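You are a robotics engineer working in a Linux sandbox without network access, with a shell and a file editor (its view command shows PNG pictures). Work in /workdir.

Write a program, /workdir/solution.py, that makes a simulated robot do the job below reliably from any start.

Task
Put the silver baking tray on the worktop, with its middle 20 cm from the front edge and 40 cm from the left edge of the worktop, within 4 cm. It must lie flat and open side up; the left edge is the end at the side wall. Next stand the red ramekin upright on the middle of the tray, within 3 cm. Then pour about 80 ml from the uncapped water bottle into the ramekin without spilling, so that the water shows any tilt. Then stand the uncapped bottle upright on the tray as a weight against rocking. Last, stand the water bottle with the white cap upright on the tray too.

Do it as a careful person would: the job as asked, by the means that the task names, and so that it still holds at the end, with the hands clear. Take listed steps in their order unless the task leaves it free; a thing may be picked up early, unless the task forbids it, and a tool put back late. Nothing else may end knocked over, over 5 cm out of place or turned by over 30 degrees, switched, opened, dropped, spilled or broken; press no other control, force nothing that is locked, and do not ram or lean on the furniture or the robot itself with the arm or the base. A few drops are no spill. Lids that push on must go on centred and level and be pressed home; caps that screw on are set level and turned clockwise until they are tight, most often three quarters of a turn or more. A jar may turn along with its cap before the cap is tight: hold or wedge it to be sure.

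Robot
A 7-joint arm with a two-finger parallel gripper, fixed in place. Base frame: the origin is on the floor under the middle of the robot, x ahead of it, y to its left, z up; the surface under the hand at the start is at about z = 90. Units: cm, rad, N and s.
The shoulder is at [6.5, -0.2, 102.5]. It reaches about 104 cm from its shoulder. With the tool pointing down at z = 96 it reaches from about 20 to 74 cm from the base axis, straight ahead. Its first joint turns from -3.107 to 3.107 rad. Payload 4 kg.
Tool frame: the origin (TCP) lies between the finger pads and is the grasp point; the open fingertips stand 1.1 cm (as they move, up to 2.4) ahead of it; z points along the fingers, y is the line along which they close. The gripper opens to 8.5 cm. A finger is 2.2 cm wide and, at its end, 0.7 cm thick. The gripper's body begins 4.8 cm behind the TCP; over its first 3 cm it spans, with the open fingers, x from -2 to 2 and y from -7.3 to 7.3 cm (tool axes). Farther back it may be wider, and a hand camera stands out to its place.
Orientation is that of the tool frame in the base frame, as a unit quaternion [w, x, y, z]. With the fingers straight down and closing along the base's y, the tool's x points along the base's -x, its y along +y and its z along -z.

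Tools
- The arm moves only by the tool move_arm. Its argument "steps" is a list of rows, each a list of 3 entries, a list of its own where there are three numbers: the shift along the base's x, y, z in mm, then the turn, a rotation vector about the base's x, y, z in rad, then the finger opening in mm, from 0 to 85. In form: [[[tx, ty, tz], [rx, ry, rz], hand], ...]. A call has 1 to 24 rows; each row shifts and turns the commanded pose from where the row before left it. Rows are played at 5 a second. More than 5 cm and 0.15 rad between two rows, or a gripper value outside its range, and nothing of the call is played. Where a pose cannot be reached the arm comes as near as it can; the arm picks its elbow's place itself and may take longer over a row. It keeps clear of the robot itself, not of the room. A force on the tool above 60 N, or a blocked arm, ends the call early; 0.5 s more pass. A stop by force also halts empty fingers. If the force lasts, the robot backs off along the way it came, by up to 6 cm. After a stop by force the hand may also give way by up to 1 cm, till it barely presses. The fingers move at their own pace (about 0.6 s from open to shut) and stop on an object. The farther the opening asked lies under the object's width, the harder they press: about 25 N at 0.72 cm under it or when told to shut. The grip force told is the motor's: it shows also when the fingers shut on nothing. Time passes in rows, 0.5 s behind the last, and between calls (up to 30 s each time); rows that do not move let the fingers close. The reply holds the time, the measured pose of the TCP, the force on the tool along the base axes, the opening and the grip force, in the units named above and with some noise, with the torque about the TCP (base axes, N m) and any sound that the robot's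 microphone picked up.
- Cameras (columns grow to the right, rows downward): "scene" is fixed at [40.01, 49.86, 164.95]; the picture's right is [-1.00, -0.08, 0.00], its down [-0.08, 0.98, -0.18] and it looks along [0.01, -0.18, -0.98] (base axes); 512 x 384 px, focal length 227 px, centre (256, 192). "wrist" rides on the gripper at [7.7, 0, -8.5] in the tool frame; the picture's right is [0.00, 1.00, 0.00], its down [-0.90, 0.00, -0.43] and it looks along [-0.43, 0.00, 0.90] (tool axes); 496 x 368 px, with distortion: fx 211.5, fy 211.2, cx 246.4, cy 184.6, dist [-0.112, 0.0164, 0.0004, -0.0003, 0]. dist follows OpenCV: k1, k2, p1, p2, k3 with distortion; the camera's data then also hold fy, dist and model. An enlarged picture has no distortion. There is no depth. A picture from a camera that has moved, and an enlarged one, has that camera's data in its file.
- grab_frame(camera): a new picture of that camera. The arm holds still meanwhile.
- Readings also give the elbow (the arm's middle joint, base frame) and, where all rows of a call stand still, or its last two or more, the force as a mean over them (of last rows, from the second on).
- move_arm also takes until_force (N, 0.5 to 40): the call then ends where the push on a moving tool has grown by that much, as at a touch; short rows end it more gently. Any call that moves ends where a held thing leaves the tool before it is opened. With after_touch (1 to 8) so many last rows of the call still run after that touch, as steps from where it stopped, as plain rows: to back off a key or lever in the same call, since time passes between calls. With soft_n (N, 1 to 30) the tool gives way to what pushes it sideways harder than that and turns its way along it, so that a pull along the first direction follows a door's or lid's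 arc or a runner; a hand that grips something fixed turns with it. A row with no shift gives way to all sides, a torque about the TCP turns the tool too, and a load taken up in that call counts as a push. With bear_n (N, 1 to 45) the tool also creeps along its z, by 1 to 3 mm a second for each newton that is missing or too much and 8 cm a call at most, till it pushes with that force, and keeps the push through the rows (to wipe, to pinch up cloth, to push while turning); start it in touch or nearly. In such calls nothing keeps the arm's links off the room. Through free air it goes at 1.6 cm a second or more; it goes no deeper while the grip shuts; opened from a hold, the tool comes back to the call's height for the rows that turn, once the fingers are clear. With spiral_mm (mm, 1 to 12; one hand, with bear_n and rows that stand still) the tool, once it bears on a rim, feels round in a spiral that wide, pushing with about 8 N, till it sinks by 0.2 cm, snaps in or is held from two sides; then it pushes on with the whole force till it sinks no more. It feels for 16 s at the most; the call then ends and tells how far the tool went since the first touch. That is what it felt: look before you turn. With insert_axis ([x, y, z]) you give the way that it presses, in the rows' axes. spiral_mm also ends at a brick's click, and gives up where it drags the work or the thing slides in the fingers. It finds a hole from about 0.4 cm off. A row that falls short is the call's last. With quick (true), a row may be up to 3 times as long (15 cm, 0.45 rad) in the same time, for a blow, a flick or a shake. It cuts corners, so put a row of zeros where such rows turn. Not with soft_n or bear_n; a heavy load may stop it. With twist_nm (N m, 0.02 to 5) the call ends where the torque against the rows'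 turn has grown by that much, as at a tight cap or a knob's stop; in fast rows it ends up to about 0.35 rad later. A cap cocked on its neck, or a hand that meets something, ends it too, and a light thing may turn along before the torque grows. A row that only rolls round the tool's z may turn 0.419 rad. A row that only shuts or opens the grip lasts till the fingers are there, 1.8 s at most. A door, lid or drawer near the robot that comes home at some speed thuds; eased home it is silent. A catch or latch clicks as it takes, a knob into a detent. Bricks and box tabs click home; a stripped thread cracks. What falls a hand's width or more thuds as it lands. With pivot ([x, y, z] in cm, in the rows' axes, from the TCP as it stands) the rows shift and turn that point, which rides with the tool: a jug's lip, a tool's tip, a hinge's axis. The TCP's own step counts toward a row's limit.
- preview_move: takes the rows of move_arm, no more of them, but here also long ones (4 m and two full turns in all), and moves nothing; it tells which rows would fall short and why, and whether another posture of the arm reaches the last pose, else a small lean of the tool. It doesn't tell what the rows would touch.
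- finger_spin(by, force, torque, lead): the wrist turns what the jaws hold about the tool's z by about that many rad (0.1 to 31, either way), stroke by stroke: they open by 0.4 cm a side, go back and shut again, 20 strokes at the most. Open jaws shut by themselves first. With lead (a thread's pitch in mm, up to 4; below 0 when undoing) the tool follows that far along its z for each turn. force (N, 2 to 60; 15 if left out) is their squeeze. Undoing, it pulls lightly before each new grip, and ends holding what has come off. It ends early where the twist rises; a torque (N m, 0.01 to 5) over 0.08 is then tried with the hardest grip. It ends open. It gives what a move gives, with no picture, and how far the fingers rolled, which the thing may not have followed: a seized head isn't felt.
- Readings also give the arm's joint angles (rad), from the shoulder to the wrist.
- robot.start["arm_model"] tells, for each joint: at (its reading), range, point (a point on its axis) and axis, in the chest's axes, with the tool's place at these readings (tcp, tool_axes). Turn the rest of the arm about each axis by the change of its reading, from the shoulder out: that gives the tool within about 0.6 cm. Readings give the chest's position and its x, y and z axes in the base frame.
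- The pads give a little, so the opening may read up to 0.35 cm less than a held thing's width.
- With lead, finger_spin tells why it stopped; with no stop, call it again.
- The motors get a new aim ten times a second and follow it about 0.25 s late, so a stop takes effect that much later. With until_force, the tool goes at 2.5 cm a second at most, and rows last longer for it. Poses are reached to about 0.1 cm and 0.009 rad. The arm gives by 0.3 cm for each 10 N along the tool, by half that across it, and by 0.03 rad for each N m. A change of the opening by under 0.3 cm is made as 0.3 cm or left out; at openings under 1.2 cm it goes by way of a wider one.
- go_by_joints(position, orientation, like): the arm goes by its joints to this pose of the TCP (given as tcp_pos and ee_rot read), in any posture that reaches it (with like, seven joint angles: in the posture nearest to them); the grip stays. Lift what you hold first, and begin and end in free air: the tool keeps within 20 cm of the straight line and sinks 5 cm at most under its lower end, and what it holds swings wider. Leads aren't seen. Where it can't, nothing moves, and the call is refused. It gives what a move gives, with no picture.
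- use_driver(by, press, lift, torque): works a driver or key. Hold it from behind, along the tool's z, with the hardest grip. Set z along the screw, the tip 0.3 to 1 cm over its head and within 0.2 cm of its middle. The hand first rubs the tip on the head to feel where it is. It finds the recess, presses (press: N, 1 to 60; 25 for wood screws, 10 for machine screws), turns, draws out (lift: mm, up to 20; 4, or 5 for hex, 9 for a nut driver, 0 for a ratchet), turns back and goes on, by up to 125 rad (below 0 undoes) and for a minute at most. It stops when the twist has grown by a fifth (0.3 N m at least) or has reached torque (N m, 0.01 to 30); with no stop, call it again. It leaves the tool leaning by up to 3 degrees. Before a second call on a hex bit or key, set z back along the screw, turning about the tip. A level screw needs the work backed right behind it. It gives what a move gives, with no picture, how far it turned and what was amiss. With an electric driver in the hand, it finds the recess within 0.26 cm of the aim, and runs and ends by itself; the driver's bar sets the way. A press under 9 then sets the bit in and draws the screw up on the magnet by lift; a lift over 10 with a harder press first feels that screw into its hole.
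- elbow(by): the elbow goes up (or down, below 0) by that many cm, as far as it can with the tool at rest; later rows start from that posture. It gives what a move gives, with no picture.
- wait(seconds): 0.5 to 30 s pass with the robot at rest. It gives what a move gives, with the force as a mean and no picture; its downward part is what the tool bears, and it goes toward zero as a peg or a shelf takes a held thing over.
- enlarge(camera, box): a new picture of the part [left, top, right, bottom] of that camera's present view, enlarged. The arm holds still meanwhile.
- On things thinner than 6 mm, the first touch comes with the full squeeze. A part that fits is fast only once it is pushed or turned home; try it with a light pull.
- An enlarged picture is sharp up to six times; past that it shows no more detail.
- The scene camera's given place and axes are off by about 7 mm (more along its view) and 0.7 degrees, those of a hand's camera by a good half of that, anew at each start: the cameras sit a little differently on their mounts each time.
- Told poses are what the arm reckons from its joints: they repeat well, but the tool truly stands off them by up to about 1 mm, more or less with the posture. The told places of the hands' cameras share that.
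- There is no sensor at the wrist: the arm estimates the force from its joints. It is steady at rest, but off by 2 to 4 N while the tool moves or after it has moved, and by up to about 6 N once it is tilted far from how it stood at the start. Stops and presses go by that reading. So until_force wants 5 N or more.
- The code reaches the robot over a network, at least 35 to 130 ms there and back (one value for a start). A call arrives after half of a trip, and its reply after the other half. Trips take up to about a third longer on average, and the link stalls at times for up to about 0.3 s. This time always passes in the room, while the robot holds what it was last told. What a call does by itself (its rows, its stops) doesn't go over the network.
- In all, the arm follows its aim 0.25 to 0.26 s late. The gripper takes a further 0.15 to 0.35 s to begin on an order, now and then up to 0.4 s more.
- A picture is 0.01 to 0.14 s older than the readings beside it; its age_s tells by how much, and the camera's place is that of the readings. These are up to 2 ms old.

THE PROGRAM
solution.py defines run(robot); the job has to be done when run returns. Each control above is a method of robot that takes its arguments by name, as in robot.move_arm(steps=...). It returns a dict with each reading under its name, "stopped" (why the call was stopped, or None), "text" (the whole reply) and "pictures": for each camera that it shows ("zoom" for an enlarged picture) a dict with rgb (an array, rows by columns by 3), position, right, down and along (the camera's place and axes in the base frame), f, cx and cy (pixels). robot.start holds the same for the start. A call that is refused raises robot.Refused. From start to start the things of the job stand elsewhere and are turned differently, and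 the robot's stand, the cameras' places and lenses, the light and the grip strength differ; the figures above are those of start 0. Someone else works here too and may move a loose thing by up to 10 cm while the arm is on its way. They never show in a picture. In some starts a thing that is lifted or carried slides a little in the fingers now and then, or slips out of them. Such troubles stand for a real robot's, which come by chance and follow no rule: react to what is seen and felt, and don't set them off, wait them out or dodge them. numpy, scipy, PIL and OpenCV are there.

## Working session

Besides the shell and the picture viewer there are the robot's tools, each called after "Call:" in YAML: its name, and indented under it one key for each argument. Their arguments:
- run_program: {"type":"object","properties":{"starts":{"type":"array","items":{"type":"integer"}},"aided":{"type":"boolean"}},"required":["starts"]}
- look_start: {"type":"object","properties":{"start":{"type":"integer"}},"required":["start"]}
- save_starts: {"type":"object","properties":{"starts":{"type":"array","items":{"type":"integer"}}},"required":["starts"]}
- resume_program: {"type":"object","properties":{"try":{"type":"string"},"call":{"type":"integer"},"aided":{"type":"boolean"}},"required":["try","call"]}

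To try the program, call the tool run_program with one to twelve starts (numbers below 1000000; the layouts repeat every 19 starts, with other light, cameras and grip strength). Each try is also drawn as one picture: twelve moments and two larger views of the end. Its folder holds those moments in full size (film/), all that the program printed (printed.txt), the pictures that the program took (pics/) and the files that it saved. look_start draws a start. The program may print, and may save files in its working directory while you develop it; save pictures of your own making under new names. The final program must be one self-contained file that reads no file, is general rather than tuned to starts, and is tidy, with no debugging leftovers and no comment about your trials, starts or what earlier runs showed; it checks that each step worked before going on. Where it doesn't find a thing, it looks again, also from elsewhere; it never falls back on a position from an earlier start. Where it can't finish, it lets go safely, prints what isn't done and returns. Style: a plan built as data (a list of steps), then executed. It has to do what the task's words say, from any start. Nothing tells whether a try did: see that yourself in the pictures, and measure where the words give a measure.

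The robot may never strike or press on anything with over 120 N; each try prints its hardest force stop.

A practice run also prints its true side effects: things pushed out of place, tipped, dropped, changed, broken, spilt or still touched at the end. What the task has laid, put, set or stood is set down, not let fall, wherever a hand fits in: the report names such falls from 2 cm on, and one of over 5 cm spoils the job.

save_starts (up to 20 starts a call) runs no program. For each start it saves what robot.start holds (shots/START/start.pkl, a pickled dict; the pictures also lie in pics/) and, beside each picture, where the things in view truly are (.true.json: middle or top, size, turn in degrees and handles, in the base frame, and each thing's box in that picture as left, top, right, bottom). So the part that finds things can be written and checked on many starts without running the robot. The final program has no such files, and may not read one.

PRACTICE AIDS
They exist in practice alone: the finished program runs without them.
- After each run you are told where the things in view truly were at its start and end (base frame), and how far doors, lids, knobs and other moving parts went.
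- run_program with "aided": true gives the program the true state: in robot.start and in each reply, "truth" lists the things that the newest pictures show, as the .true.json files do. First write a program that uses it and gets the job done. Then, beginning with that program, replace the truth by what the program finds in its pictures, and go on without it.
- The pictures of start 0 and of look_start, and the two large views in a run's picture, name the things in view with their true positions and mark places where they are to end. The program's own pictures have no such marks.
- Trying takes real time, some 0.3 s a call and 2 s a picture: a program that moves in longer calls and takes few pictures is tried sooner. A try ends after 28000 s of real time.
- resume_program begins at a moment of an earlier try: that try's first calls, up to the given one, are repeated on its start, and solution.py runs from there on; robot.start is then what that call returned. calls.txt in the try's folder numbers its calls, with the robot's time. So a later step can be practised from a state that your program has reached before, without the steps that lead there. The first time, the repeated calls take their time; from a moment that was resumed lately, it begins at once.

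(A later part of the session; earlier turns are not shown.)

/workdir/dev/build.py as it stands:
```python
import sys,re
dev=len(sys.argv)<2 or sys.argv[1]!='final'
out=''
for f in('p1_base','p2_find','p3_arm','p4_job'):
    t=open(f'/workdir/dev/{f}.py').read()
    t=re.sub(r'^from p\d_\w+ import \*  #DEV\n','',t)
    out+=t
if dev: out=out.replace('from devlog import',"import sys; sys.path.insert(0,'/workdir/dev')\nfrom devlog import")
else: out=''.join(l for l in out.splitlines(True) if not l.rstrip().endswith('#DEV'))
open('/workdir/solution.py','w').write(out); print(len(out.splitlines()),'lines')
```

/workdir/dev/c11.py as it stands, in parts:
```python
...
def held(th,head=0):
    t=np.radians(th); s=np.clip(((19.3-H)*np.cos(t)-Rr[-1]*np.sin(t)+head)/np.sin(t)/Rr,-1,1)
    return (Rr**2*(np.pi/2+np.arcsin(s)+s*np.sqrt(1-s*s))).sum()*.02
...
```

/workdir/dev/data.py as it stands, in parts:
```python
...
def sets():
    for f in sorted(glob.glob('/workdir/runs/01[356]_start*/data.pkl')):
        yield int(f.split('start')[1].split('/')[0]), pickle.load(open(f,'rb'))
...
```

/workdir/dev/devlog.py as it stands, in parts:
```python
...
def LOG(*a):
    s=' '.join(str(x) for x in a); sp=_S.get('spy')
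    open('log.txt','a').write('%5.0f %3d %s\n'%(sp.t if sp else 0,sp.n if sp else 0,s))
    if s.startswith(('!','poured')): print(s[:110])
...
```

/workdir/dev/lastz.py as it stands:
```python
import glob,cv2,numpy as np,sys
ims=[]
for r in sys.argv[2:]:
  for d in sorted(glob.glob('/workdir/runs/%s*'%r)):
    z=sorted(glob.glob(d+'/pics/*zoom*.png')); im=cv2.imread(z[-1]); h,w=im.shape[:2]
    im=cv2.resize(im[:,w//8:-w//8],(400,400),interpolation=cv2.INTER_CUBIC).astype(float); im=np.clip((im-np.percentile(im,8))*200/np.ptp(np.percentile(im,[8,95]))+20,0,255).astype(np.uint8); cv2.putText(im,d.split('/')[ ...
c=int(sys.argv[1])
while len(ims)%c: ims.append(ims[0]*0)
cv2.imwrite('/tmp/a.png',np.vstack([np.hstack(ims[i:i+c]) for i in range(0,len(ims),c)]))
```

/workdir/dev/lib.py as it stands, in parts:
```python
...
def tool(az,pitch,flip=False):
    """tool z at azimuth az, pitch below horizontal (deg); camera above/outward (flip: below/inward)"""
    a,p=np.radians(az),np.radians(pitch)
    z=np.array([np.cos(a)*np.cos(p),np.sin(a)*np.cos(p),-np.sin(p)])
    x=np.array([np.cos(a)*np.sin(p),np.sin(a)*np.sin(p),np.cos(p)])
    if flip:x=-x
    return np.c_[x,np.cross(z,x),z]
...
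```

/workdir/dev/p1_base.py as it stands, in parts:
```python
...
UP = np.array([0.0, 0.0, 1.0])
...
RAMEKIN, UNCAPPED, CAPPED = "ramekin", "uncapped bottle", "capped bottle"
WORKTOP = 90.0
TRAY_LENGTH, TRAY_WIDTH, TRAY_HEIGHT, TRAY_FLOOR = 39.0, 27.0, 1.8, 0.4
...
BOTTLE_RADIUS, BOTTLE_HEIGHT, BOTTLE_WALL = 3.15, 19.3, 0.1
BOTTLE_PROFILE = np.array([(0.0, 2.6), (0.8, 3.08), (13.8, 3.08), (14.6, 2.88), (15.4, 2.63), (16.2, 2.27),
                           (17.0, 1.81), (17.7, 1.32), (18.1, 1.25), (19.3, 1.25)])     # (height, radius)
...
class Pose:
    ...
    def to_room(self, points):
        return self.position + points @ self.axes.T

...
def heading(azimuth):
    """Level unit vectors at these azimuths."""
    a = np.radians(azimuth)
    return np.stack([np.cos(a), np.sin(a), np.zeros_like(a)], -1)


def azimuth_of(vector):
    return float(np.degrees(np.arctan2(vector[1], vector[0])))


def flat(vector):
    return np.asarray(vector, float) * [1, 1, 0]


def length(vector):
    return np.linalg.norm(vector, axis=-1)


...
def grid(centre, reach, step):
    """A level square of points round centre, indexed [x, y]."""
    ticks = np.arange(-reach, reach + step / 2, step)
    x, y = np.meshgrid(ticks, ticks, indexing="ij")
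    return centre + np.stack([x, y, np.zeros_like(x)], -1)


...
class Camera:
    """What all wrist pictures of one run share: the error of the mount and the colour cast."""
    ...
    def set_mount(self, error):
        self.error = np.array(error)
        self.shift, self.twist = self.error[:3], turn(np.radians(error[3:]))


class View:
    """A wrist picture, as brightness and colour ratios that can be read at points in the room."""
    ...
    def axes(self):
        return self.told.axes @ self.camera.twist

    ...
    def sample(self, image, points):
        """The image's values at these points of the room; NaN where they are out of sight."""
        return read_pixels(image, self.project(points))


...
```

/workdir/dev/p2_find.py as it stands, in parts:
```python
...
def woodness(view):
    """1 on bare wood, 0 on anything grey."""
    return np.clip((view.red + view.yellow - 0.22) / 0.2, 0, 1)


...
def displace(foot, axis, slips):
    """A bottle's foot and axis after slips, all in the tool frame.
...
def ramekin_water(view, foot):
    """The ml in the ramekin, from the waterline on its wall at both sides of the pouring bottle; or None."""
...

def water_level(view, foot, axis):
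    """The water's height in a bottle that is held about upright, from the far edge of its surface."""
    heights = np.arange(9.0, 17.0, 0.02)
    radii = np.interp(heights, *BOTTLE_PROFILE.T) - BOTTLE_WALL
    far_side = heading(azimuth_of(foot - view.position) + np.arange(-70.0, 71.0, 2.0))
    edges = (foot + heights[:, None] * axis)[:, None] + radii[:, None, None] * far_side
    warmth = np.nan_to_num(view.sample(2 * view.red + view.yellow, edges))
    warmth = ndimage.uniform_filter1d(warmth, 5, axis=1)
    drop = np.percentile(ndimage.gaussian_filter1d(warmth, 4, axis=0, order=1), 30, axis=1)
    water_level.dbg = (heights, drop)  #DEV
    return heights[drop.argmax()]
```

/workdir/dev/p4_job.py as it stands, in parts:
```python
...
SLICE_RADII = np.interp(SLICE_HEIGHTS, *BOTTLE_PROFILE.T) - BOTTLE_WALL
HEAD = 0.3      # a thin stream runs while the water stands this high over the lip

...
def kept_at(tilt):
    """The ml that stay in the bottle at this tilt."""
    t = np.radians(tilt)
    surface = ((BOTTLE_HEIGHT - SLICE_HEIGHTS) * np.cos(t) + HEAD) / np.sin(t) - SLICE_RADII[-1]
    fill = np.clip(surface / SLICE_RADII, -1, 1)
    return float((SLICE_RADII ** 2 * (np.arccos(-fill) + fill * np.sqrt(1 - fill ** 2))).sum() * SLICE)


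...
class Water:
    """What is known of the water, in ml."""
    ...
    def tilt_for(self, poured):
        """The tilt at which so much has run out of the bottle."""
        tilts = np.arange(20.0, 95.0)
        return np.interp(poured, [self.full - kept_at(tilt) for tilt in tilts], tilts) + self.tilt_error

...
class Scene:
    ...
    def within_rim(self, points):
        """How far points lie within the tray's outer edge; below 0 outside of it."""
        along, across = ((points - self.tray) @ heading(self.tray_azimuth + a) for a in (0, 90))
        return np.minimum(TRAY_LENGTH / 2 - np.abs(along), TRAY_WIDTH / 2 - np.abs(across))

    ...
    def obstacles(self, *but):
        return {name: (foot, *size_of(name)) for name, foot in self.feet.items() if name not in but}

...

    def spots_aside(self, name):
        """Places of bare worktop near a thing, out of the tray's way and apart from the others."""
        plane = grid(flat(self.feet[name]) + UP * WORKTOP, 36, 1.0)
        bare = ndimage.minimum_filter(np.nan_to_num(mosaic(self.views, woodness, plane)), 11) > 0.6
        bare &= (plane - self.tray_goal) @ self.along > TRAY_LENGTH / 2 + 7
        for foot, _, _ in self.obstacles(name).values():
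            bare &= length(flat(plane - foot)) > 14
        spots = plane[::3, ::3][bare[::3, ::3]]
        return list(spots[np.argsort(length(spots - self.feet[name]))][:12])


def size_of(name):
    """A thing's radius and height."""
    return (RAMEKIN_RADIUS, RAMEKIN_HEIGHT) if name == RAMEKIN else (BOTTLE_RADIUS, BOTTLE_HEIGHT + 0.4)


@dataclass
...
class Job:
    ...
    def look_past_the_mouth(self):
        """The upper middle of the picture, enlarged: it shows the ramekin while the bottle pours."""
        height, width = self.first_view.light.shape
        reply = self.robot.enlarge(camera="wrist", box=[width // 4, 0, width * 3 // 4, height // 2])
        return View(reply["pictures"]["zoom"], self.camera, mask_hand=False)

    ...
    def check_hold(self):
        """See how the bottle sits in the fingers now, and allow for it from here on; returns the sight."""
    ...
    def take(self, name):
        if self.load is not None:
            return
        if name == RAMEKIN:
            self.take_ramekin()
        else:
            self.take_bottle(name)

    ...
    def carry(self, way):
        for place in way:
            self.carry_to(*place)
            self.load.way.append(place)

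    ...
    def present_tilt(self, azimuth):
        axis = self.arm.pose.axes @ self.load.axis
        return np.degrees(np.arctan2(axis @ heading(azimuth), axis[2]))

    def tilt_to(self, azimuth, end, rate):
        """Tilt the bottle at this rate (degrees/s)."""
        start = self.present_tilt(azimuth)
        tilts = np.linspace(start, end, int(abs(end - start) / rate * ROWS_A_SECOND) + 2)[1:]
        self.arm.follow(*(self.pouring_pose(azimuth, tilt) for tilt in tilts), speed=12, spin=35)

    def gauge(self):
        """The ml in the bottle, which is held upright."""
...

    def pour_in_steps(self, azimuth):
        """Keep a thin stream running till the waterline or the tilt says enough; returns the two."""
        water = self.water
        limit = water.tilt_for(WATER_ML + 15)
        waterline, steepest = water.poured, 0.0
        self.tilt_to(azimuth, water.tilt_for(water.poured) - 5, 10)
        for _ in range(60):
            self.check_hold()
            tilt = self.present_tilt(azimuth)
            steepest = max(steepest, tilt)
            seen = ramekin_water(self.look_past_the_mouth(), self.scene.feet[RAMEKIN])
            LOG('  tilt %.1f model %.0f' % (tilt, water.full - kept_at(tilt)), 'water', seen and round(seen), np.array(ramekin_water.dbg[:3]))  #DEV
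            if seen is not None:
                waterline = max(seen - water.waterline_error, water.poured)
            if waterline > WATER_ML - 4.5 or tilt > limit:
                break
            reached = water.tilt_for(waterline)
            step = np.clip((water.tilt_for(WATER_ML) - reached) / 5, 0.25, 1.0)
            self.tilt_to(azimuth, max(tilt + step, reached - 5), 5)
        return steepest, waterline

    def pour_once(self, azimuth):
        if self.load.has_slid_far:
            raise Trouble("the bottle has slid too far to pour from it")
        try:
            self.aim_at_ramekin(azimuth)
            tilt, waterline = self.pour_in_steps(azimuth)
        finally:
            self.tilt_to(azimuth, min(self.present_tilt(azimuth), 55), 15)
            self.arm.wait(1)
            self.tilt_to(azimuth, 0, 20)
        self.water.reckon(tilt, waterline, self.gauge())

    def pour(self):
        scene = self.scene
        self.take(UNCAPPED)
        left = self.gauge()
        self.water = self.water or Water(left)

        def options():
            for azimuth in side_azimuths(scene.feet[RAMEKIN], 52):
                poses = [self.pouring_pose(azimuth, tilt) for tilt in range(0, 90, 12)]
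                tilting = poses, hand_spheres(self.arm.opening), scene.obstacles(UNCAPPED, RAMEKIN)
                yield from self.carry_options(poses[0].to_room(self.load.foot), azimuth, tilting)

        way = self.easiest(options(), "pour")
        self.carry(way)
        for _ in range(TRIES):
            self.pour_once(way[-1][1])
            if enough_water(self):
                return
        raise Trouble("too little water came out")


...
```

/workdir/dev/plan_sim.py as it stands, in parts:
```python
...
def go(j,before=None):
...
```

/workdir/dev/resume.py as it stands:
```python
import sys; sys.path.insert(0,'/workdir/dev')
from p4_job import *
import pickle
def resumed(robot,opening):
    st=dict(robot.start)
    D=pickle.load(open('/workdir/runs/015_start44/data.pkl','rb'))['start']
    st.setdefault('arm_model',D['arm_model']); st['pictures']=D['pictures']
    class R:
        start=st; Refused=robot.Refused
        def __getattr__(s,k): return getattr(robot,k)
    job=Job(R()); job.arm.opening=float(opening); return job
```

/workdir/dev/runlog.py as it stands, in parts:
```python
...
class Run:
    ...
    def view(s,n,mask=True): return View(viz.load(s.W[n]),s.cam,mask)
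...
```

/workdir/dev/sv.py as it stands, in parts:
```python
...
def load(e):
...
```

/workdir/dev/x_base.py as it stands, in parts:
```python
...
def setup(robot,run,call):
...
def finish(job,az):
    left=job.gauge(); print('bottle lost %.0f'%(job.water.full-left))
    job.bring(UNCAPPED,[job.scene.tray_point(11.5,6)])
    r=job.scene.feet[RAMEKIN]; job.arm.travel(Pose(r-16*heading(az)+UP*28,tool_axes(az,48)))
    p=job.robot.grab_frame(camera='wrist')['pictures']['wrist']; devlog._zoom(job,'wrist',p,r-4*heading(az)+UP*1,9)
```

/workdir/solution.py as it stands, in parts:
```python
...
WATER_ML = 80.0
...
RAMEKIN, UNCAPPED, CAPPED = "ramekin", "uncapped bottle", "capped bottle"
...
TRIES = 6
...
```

View /tmp/a.png

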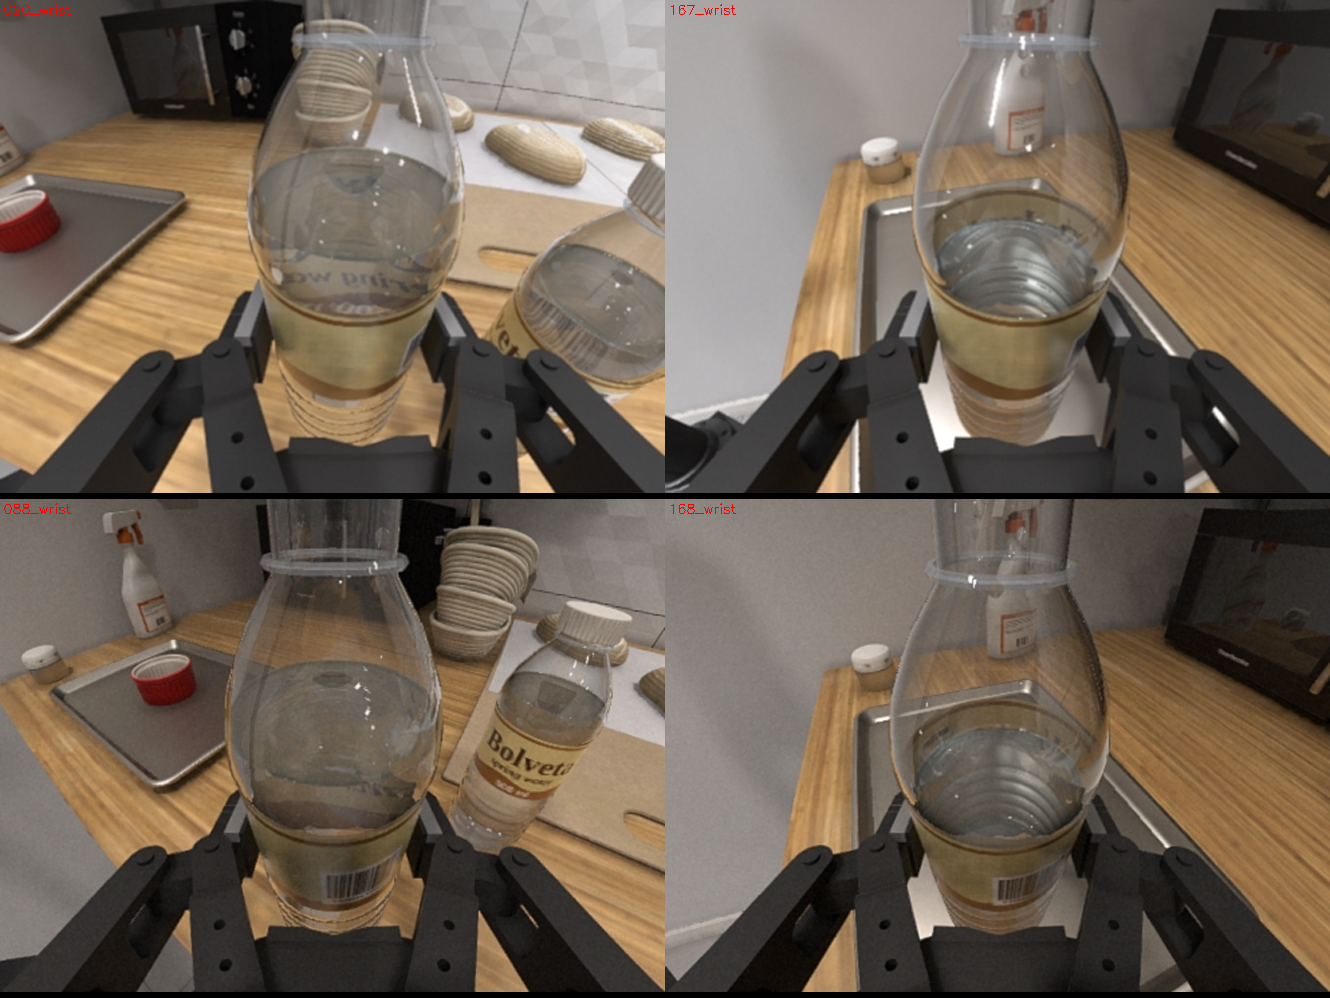

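```bash
cd /workdir/dev; cat > l1.py <<'E'
import sys,glob,pickle,warnings; sys.path.insert(0,'/workdir/dev'); warnings.simplefilter('ignore')
from p4_job import *
D=[]
for d in sorted(glob.glob('/workdir/runs/02[89]*')+glob.glob('/workdir/runs/03[034]*')):
    try: f=open(d+'/held.pkl','rb')
    except: continue
    lv=[(int(l.split()[1]),float(l.split()[3])) for l in open(d+'/log.txt') if ' level ' in l]
    try:
        while 1:
            h=pickle.load(f)
            if h['name']!='uncapped' or h['truth']['tilt']>4 or h['first']: continue
            cam=Camera(); cam.set_mount(h['cam'][0]); cam.cast=h['cam'][1]; v=View(h['pic'],cam,False); tool=Pose(*h['tool'])
            foot,axis=displace(*h['seen'],h['slip']); foot,axis=tool.to_room(foot),tool.axes@axis
            heights=np.arange(9.0,17.0,0.02); radii=np.interp(heights,*BOTTLE_PROFILE.T)-BOTTLE_WALL
            far=heading(azimuth_of(foot-v.position)+np.arange(-70.,71.,2.)); E=(foot+heights[:,None]*axis)[:,None]+radii[:,None,None]*far
            after=h['n']>=lv[-1][0]
            D.append((d[-14:],h['n'],lv[-1][1] if after else 14.58,any(h['n']==x[0] for x in lv),[np.nan_to_num(v.sample(im,E)) for im in(v.red,v.yellow,v.light)]))
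    except EOFError: pass
pickle.dump(D,open('/tmp/l1.pkl','wb')); print(len(D))
E
python3 l1.py; cat > l2.py <<'E'
import pickle,numpy as np; from scipy import ndimage
np.set_printoptions(precision=2,suppress=True,linewidth=200)
D=pickle.load(open('/tmp/l1.pkl','rb')); H=np.arange(9,17,.02)
def ev(f,name):
    R=[]
    for tag,n,lv,g,(r,y,l) in D:
        d=f(r,y,l); near=abs(H-lv)<.35; R.append((d[near].max(),d[abs(H-lv)>.5].max(),H[d.argmax()]-lv,lv>14))
    R=np.array(R); o=name.ljust(18)
    for m in(R[:,3]>0,R[:,3]==0):
        A=R[m]; o+=' | n%d wrong %d ratio %s true %s false %.3f'%(m.sum(),(abs(A[:,2])>.35).sum(),np.percentile(A[:,1]/A[:,0],[50,90,100]),np.percentile(A[:,0],[0,10,50]).round(3).tolist(),A[:,1].max())
    print(o)
g=lambda x: ndimage.gaussian_filter1d(ndimage.uniform_filter1d(x,5,axis=1),4,axis=0,order=1)
for k in(0,.3,.6,1):
  for p in(30,50): ev(lambda r,y,l: np.percentile(g(2*r+y+k*l),p,axis=1),'k%.1f p%d'%(k,p))
  ev(lambda r,y,l: np.clip(g(2*r+y+k*l),-.01,.015).mean(1),'k%.1f clip'%k)
E
python3 l2.py
```

```text
173
k0.0 p30           | n118 wrong 0 ratio [0.04 0.13 0.64] true [0.001, 0.017, 0.027] false 0.004 | n55 wrong 0 ratio [0.28 0.41 0.59] true [0.013, 0.016, 0.023] false 0.012
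k0.0 p50           | n118 wrong 1 ratio [0.1  0.15 1.03] true [0.004, 0.026, 0.033] false 0.007 | n55 wrong 0 ratio [0.39 0.73 0.96] true [0.02, 0.023, 0.027] false 0.024
k0.0 clip          | n118 wrong 0 ratio [0.19 0.37 0.64] true [0.005, 0.013, 0.015] false 0.008 | n55 wrong 0 ratio [0.56 0.7  0.78] true [0.014, 0.014, 0.015] false 0.012
k0.3 p30           | n118 wrong 0 ratio [0.06 0.13 0.48] true [0.006, 0.019, 0.03] false 0.005 | n55 wrong 0 ratio [0.23 0.5  0.87] true [0.014, 0.016, 0.021] false 0.014
k0.3 p50           | n118 wrong 0 ratio [0.09 0.15 0.47] true [0.009, 0.028, 0.037] false 0.007 | n55 wrong 1 ratio [0.54 0.78 1.12] true [0.017, 0.021, 0.025] false 0.024
k0.3 clip          | n118 wrong 0 ratio [0.22 0.33 0.47] true [0.009, 0.014, 0.015] false 0.007 | n55 wrong 0 ratio [0.55 0.7  0.81] true [0.013, 0.015, 0.015] false 0.012
k0.6 p30           | n118 wrong 0 ratio [0.07 0.12 0.45] true [0.012, 0.021, 0.033] false 0.006 | n55 wrong 2 ratio [0.23 0.75 1.05] true [0.013, 0.017, 0.02] false 0.019
k0.6 p50           | n118 wrong 0 ratio [0.11 0.16 0.34] true [0.017, 0.031, 0.04] false 0.007 | n55 wrong 4 ratio [0.72 0.92 1.12] true [0.018, 0.02, 0.023] false 0.024
k0.6 clip          | n118 wrong 0 ratio [0.27 0.37 0.46] true [0.013, 0.014, 0.015] false 0.007 | n55 wrong 0 ratio [0.59 0.72 0.9 ] true [0.013, 0.014, 0.015] false 0.013
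k1.0 p30           | n118 wrong 0 ratio [0.08 0.15 0.39] true [0.014, 0.026, 0.037] false 0.008 | n55 wrong 15 ratio [0.58 1.18 1.59] true [0.011, 0.014, 0.017] false 0.027
k1.0 p50           | n118 wrong 0 ratio [0.12 0.22 0.33] true [0.021, 0.033, 0.044] false 0.011 | n55 wrong 25 ratio [0.95 1.29 1.43] true [0.016, 0.018, 0.022] false 0.029
k1.0 clip          | n118 wrong 0 ratio [0.35 0.5  0.65] true [0.012, 0.014, 0.015] false 0.009 | n55 wrong 2 ratio [0.76 0.93 1.1 ] true [0.012, 0.013, 0.014] false 0.014
```

```bash
cd /workdir/dev; cat >> l2.py <<'E'
print()
for k in(.4,.6,1): ev(lambda r,y,l: np.percentile(g(2*r+y)+k*(H>13.4)[:,None]*g(l),30,axis=1),'above %.1f'%k)
E
python3 l2.py | tail -3; python3 - <<'E'
t=open('/workdir/dev/p2_find.py').read()
a=t.index('def water_level')
t=t[:a]+'''def water_level(view, foot, axis):
    """The water's height in a bottle that is held about upright, from the far edge of its surface."""
    heights = np.arange(9.0, 17.0, 0.02)
    radii = np.interp(heights, *BOTTLE_PROFILE.T) - BOTTLE_WALL
    far_side = heading(azimuth_of(foot - view.position) + np.arange(-70.0, 71.0, 2.0))
    edges = (foot + heights[:, None] * axis)[:, None] + radii[:, None, None] * far_side
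    warmer, brighter = (ndimage.gaussian_filter(np.nan_to_num(view.sample(image, edges)), (4, 1.4), order=(1, 0))
                        for image in (2 * view.red + view.yellow, view.light))
    above_label = heights[:, None] > 13.4
    steps = np.percentile(warmer + 0.6 * brighter * above_label, 30, axis=1)
    water_level.dbg = (heights, steps)  #DEV
    return heights[steps.argmax()]
'''
open('/workdir/dev/p2_find.py','w').write(t)
t=open('/workdir/dev/p4_job.py').read()
t=t.replace('HEAD = 0.3      # a thin stream runs while the water stands this high over the lip','HEAD = 0.45     # a steady stream runs while the water stands this high over the lip')
a=t.index('    def pour_in_steps'); b=t.index('    def pour_once')
t=t[:a]+'''    def pour_in_steps(self, azimuth):
        """Keep a stream running till the waterline or the tilt says enough; returns the two.

        The stream starts at once, for a trickle would creep back along the bottle and drip beside the ramekin.
        """
        water = self.water
        aim = waterline = water.poured
        steepest = 0.0
        while waterline < WATER_ML - 6 and aim < WATER_ML + 8:
            aim += np.clip((WATER_ML - max(waterline, aim - 15)) / 2, 4, 9)
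            self.tilt_to(azimuth, water.tilt_for(aim), 15)
            self.check_hold()
            steepest = max(steepest, self.present_tilt(azimuth))
            seen = ramekin_water(self.look_past_the_mouth(), self.scene.feet[RAMEKIN])
            LOG('  aim %.0f tilt %.1f model %.0f' % (aim, self.present_tilt(azimuth), water.full - kept_at(self.present_tilt(azimuth))), 'water', seen and round(seen), np.array(ramekin_water.dbg[:3]))  #DEV
            if seen is not None:
                waterline = max(seen - water.waterline_error, water.poured)
        return steepest, waterline

'''+t[b:]
t=t.replace('''        self.take(UNCAPPED)
        left = self.gauge()
        self.water = self.water or Water(left)
''','''        self.take(UNCAPPED)
''').replace('''        self.carry(way)
        for _ in range(TRIES):
            self.pour_once''','''        self.carry(way)
        self.water = self.water or Water(self.gauge())
        for _ in range(TRIES):
            self.pour_once''').replace("self.tilt_to(azimuth, min(self.present_tilt(azimuth), 55), 15)","self.tilt_to(azimuth, min(self.present_tilt(azimuth), 55), 20)")
open('/workdir/dev/p4_job.py','w').write(t)
E
cat > x_pour3.py <<'E'
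import sys; sys.path.insert(0,'/workdir/dev')
from x_base import *
def run(robot):
    job,az=setup(robot,'034_start555555',79)
    job.pour_once(az); finish(job,az)
E
cp x_pour3.py ../solution.py
```

```text
above 0.4          | n118 wrong 0 ratio [0.04 0.11 0.34] true [0.008, 0.02, 0.031] false 0.004 | n55 wrong 0 ratio [0.26 0.39 0.59] true [0.013, 0.016, 0.023] false 0.012
above 0.6          | n118 wrong 0 ratio [0.04 0.1  0.31] true [0.012, 0.021, 0.033] false 0.004 | n55 wrong 0 ratio [0.26 0.39 0.59] true [0.013, 0.016, 0.023] false 0.012
above 1.0          | n118 wrong 0 ratio [0.03 0.09 0.33] true [0.014, 0.026, 0.037] false 0.008 | n55 wrong 0 ratio [0.24 0.39 0.59] true [0.013, 0.016, 0.023] false 0.012
```

Call:
resume_program:
  try: "034_start555555"
  call: 79

```text
start 555555: the program ran to its end; ended at 184 s after 45 calls; force stops 0; side effects: none; picture: runs/038_start555555/film.png
truly, at the start (base frame, cm): baking tray middle [50.2, 50.2, 90.9], turned -45.0 degrees; worktop end top [31.8, 57.3, 90.0], turned -45.0 degrees; ramekin middle [38.9, 23.8, 92.3], turned 14.0 degrees; baking sheet top [50.2, 50.2, 90.4], turned -45.0 degrees; water bottle middle [46.8, 16.0, 99.6], turned 126.0 degrees; water bottle middle [61.8, 21.1, 99.6], turned -45.0 degrees; bottle cap middle [61.8, 21.1, 108.9], turned -45.0 degrees
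truly, at the end (base frame, cm): baking tray middle [27.5, 53.3, 90.9], turned -45.0 degrees; worktop end top [31.8, 57.3, 90.0], turned -45.0 degrees; ramekin middle [27.5, 53.1, 92.7], turned 13.0 degrees; baking sheet top [27.5, 53.3, 90.4], turned -45.0 degrees; water bottle middle [40.0, 49.1, 100.0], turned 152.0 degrees; water bottle middle [61.8, 21.1, 99.6], turned -45.0 degrees; bottle cap middle [61.8, 21.1, 108.9], turned -45.0 degrees
truly, parts that move: dial turns from 0 (shut) to 355 (open) degrees: 0 at the start, 0 to 0 on the way, 0 at the end; microwave timer dial turns from 0 (shut) to 300 (open) degrees: 0 at the start, 0 to 0 on the way, 0 at the end; microwave power dial turns from 0 (shut) to 180 (open) degrees: 180 at the start, 180 to 180 on the way, 180 at the end
poured: tilt 80.8 gives 79, waterline 75, bottle 72
bottle lost 73
```

```bash
cd /workdir; python3 dev/lastz.py 1 038; grep "aim\|level" runs/038*/log.txt
```

```text
  149   6   aim 9 tilt 75.3 model 14 water None [0.79 1.16 0.05]
  150   9   aim 18 tilt 75.6 model 17 water 20 [0.79 1.24 0.09]
  151  12   aim 27 tilt 76.8 model 27 water 32 [0.79 1.5  0.1 ]
  152  15   aim 36 tilt 77.9 model 38 water 34 [0.8  1.54 0.1 ]
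  153  18   aim 45 tilt 78.4 model 44 water 48 [0.79 1.84 0.11]
  154  21   aim 54 tilt 79.1 model 53 water 49 [0.79 1.86 0.16]
  155  24   aim 63 tilt 79.5 model 58 water 63 [0.79 2.16 0.17]
  156  27   aim 72 tilt 80.8 model 79 water 75 [0.79 2.42 0.17]
  166  32   level 11.96 328 ml 270/61
  168  34   level 11.94 327 ml 272/62
```

View /tmp/a.png

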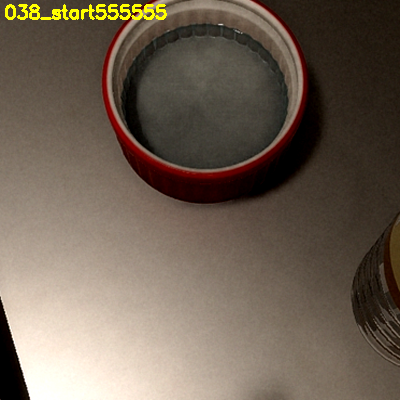

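```bash
cd /workdir/dev; sed -i 's/while waterline < WATER_ML - 6 and aim < WATER_ML + 8:/while waterline < WATER_ML - 4 and aim < WATER_ML + 8:/; s|max(waterline, aim - 15)) / 2, 4, 9)|max(waterline, aim - 15)) / 3, 4, 9)|' p4_job.py; python3 build.py
cat > plan_rand.py <<'E'
from plan_sim import *
import plan_sim,warnings; warnings.simplefilter('ignore')
from multiprocessing import Pool
SETS=dict(sets())
def one(a):
    s,seed=a; rng=np.random.default_rng(seed*1000+s); j=setup(s,SETS[s]); LOGS.clear(); sc=j.scene
    what=['tray',RAMEKIN,RAMEKIN,UNCAPPED,CAPPED][seed%5]; when={'tray':0,RAMEKIN:1,UNCAPPED:2,CAPPED:4}[what]
    if seed%10>=5 and what!='tray': when=int(rng.integers(0,when+1))
    done=[]
    def before(j,k):
        if k!=when or done: return
        for _ in range(200):
            d=rng.uniform(5,10)*heading(rng.uniform(0,360))
            if what=='tray':
                old=sc.tray; sc.tray=old+d
                if all(sc.within_rim(f)<-size_of(n)[0]-.5 for n,f in sc.feet.items()) and sc.tray@sc.inward-sc.front>14: done.append(d); return
                sc.tray=old
            else:
                p=sc.feet[what]+d; r=size_of(what)[0]
                if sc.within_rim(p)<-r-.5 and p@sc.inward-sc.front>r and all(length(flat(p-f))>r+q+1 for f,q,_ in sc.obstacles(what).values()): sc.feet[what]=p; done.append(d); return
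    r=go(j,before); e=[float(l.split()[-1]) for l in LOGS if 'chose' in l]
    return s,seed,what,when,done and (done[0]@sc.along).round(1),done and (done[0]@sc.inward).round(1),r,round(j.arm.worst,2),getattr(j.arm,'worst_at',0),min(e,default=0)
if __name__=='__main__':
    R=Pool(2).map(one,[(s,k) for s in SETS for k in range(int(sys.argv[1]))],4)
    print(len(R),'cases; plain',sum(r[6]=='ok 5 []' for r in R),'fail',sum('FAIL' in r[6] for r in R))
    for r in R:
        if r[6]!='ok 5 []' or r[7]<.05: print(*r)
E
time python3 plan_rand.py 10 | cut -c1-260
```

```text
1510 lines
190 cases; plain 179 fail 9
41 6 ramekin 0 -6.6 6.6 FAIL ['there is no room to slide the tray/ramekin', 'aside: there is no room to set down the ramekin', 'there is no room to slide the tray/ramekin'] 0.35 withdraw 1.0
41 7 ramekin 0 -8.4 4.4 FAIL ['there is no room to slide the tray/ramekin', 'aside: there is no room to set down the ramekin', 'there is no room to slide the tray/ramekin'] 0.36 withdraw 1.0
42 6 ramekin 0 -7.4 3.0 FAIL ['there is no room to slide the tray/ramekin', 'aside: there is no room to set down the ramekin', 'there is no room to slide the tray/ramekin'] 0.31 withdraw 1.0
42 7 ramekin 0 -9.8 0.6 FAIL ['there is no room to slide the tray/ramekin', 'aside: there is no room to set down the ramekin', 'there is no room to slide the tray/ramekin'] 0.33 withdraw 1.0
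44 6 ramekin 0 -7.6 -4.8 FAIL ['there is no room to slide the tray/ramekin', 'aside: there is no room to set down the ramekin', 'there is no room to slide the tray/ramekin'] 0.36 withdraw 1.0
49 6 ramekin 0 -5.3 1.9 FAIL ['there is no room to slide the tray/ramekin', 'aside: there is no room to set down the ramekin', 'there is no room to slide the tray/ramekin'] 0.36 withdraw 1.0
50 6 ramekin 0 -9.2 -1.2 FAIL ['there is no room to slide the tray/ramekin', 'aside: there is no room to set down the ramekin', 'there is no room to slide the tray/ramekin'] 0.36 withdraw 1.0
51 8 uncapped bottle 0 7.9 5.7 FAIL ['there is no room to grip the uncapped bottle/capped bottle', 'aside: None', 'there is no room to grip the uncapped bottle/capped bottle'] 0.17 withdraw 0.25
52 6 ramekin 0 -7.8 4.2 FAIL ['there is no room to slide the tray/ramekin', 'aside: there is no room to set down the ramekin', 'there is no room to slide the tray/ramekin'] 0.33 withdraw 1.0
54 3 uncapped bottle 2 1.7 8.2 ok 6 ['there is no room to grip the uncapped bottle/capped bottle', 'aside: None'] 0.16 withdraw 0.54
54 8 uncapped bottle 0 1.9 6.4 ok 6 ['there is no room to grip the uncapped bottle/capped bottle', 'aside: None'] 0.16 withdraw 0.54
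real	4m10.934s
user	8m14.212s
sys	0m0.939s
```

```bash
cd /workdir/dev; python3 - <<'E'
t=open('p4_job.py').read()
a=t.index('    def spots_aside'); b=t.index('def size_of')
t=t[:a]+'''    def spots_aside(self, name):
        """Places of bare worktop out of the tray's way, the best first: near the thing and far from the others."""
        plane = grid(flat(self.feet[name]) + UP * WORKTOP, 36, 1.0)
        wood = np.nan_to_num([view.sample(woodness(view), plane) for view in self.views]).max(0) > 0.6
        from_here = length(flat(plane - self.feet[name]))
        from_others = np.min([length(flat(plane - foot)) for foot, _, _ in self.obstacles(name).values()], 0)
        free = ndimage.minimum_filter(wood | (from_here < size_of(name)[0] + 1), 9)
        free &= (plane - self.tray_goal) @ self.along > TRAY_LENGTH / 2 + 7
        free &= (self.within_rim(plane) < -7) & (plane @ self.inward > self.front + 6)
        free &= (from_here > 4) & (from_others > 10.5)
        cost = from_here - 3 * np.minimum(from_others, 20)
        spots, cost = (values[::3, ::3][free[::3, ::3]] for values in (plane, cost))
        return list(spots[np.argsort(cost)][:20])


'''+t[b:]
open('p4_job.py','w').write(t)
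t=open('plan_rand.py').read()
t=t.replace("[(s,k) for s in SETS for k in range(int(sys.argv[1]))],4)","eval(sys.argv[1]),1)")
open('plan_rand.py','w').write(t)
E
time python3 plan_rand.py "[(41,6),(41,7),(42,6),(42,7),(44,6),(49,6),(50,6),(51,8),(52,6),(54,3),(54,8)]" | cut -c1-260
```

```text
11 cases; plain 0 fail 1
41 6 ramekin 0 -6.6 6.6 ok 8 ['there is no room to slide the tray/ramekin', 'aside: None', 'there is no room to set down the ramekin/uncapped bottle', 'aside: None', 'there is no room to set down the ramekin/uncapped bottle', 'aside: None'] 0.2 withdraw 0.52
41 7 ramekin 0 -8.4 4.4 ok 8 ['there is no room to slide the tray/ramekin', 'aside: None', 'there is no room to set down the ramekin/uncapped bottle', 'aside: None', 'there is no room to set down the ramekin/uncapped bottle', 'aside: None'] 0.2 withdraw 0.57
42 6 ramekin 0 -7.4 3.0 ok 6 ['there is no room to slide the tray/ramekin', 'aside: None'] 0.12 withdraw 0.4
42 7 ramekin 0 -9.8 0.6 ok 6 ['there is no room to slide the tray/ramekin', 'aside: None'] 0.12 withdraw 0.4
44 6 ramekin 0 -7.6 -4.8 ok 6 ['there is no room to slide the tray/ramekin', 'aside: None'] 0.23 withdraw 0.75
49 6 ramekin 0 -5.3 1.9 FAIL ['there is no room to slide the tray/ramekin', 'aside: there is no room to set down the ramekin', 'there is no room to slide the tray/ramekin'] 0.36 withdraw 1.0
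50 6 ramekin 0 -9.2 -1.2 ok 6 ['there is no room to slide the tray/ramekin', 'aside: None'] 0.23 withdraw 0.48
51 8 uncapped bottle 0 7.9 5.7 ok 6 ['there is no room to grip the uncapped bottle/capped bottle', 'aside: None'] 0.17 withdraw 0.25
52 6 ramekin 0 -7.8 4.2 ok 9 ['there is no room to slide the tray/ramekin', 'aside: None', 'there is no room to set down the ramekin/uncapped bottle', 'aside: None', 'there is no room to set down the ramekin/uncapped bottle', 'aside: None', 'there is no room t
54 3 uncapped bottle 2 1.7 8.2 ok 6 ['there is no room to grip the uncapped bottle/capped bottle', 'aside: None'] 0.16 withdraw 0.54
54 8 uncapped bottle 0 1.9 6.4 ok 6 ['there is no room to grip the uncapped bottle/capped bottle', 'aside: None'] 0.16 withdraw 0.54
real	0m33.827s
user	1m4.608s
sys	0m0.220s
```

```bash
cd /workdir/dev; sed -i 's/cost = from_here - 3 \* np.minimum(from_others, 20)/cost = from_here - 1.5 * np.minimum(from_others, 20)/; s/free &= (from_here > 4) \& (from_others > 10.5)/free \&= (from_here > 3) \& (from_others > 10)/' p4_job.py; grep -n "from_here" p4_job.py; python3 plan_rand.py "[(41,6),(41,7),(42,6),(42,7),(44,6),(49,6),(50,6),(51,8),(52,6),(54,3),(54,8)]" | cut -c1-130; python3 build.py
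```

```text
134:        from_here = length(flat(plane - self.feet[name]))
136:        free = ndimage.minimum_filter(wood | (from_here < size_of(name)[0] + 1), 9)
139:        free &= (from_here > 3) & (from_others > 10)
140:        cost = from_here - 1.5 * np.minimum(from_others, 20)
11 cases; plain 0 fail 2
41 6 ramekin 0 -6.6 6.6 ok 8 ['there is no room to slide the tray/ramekin', 'aside: None', 'there is no room to set down the ramek
41 7 ramekin 0 -8.4 4.4 ok 8 ['there is no room to slide the tray/ramekin', 'aside: None', 'there is no room to set down the ramek
42 6 ramekin 0 -7.4 3.0 ok 6 ['there is no room to slide the tray/ramekin', 'aside: None'] 0.12 withdraw 0.4
42 7 ramekin 0 -9.8 0.6 ok 6 ['there is no room to slide the tray/ramekin', 'aside: None'] 0.12 withdraw 0.4
44 6 ramekin 0 -7.6 -4.8 ok 6 ['there is no room to slide the tray/ramekin', 'aside: None'] 0.23 withdraw 0.75
49 6 ramekin 0 -5.3 1.9 FAIL ['there is no room to slide the tray/ramekin', 'aside: there is no room to set down the ramekin', 'th
50 6 ramekin 0 -9.2 -1.2 ok 6 ['there is no room to slide the tray/ramekin', 'aside: None'] 0.23 withdraw 0.48
51 8 uncapped bottle 0 7.9 5.7 ok 6 ['there is no room to grip the uncapped bottle/capped bottle', 'aside: None'] 0.17 withdraw 0.
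52 6 ramekin 0 -7.8 4.2 FAIL ['there is no room to slide the tray/ramekin', 'aside: None', 'there is no room to set down the ramek
54 3 uncapped bottle 2 1.7 8.2 ok 6 ['there is no room to grip the uncapped bottle/capped bottle', 'aside: None'] 0.16 withdraw 0.
54 8 uncapped bottle 0 1.9 6.4 ok 6 ['there is no room to grip the uncapped bottle/capped bottle', 'aside: None'] 0.16 withdraw 0.
1514 lines
```

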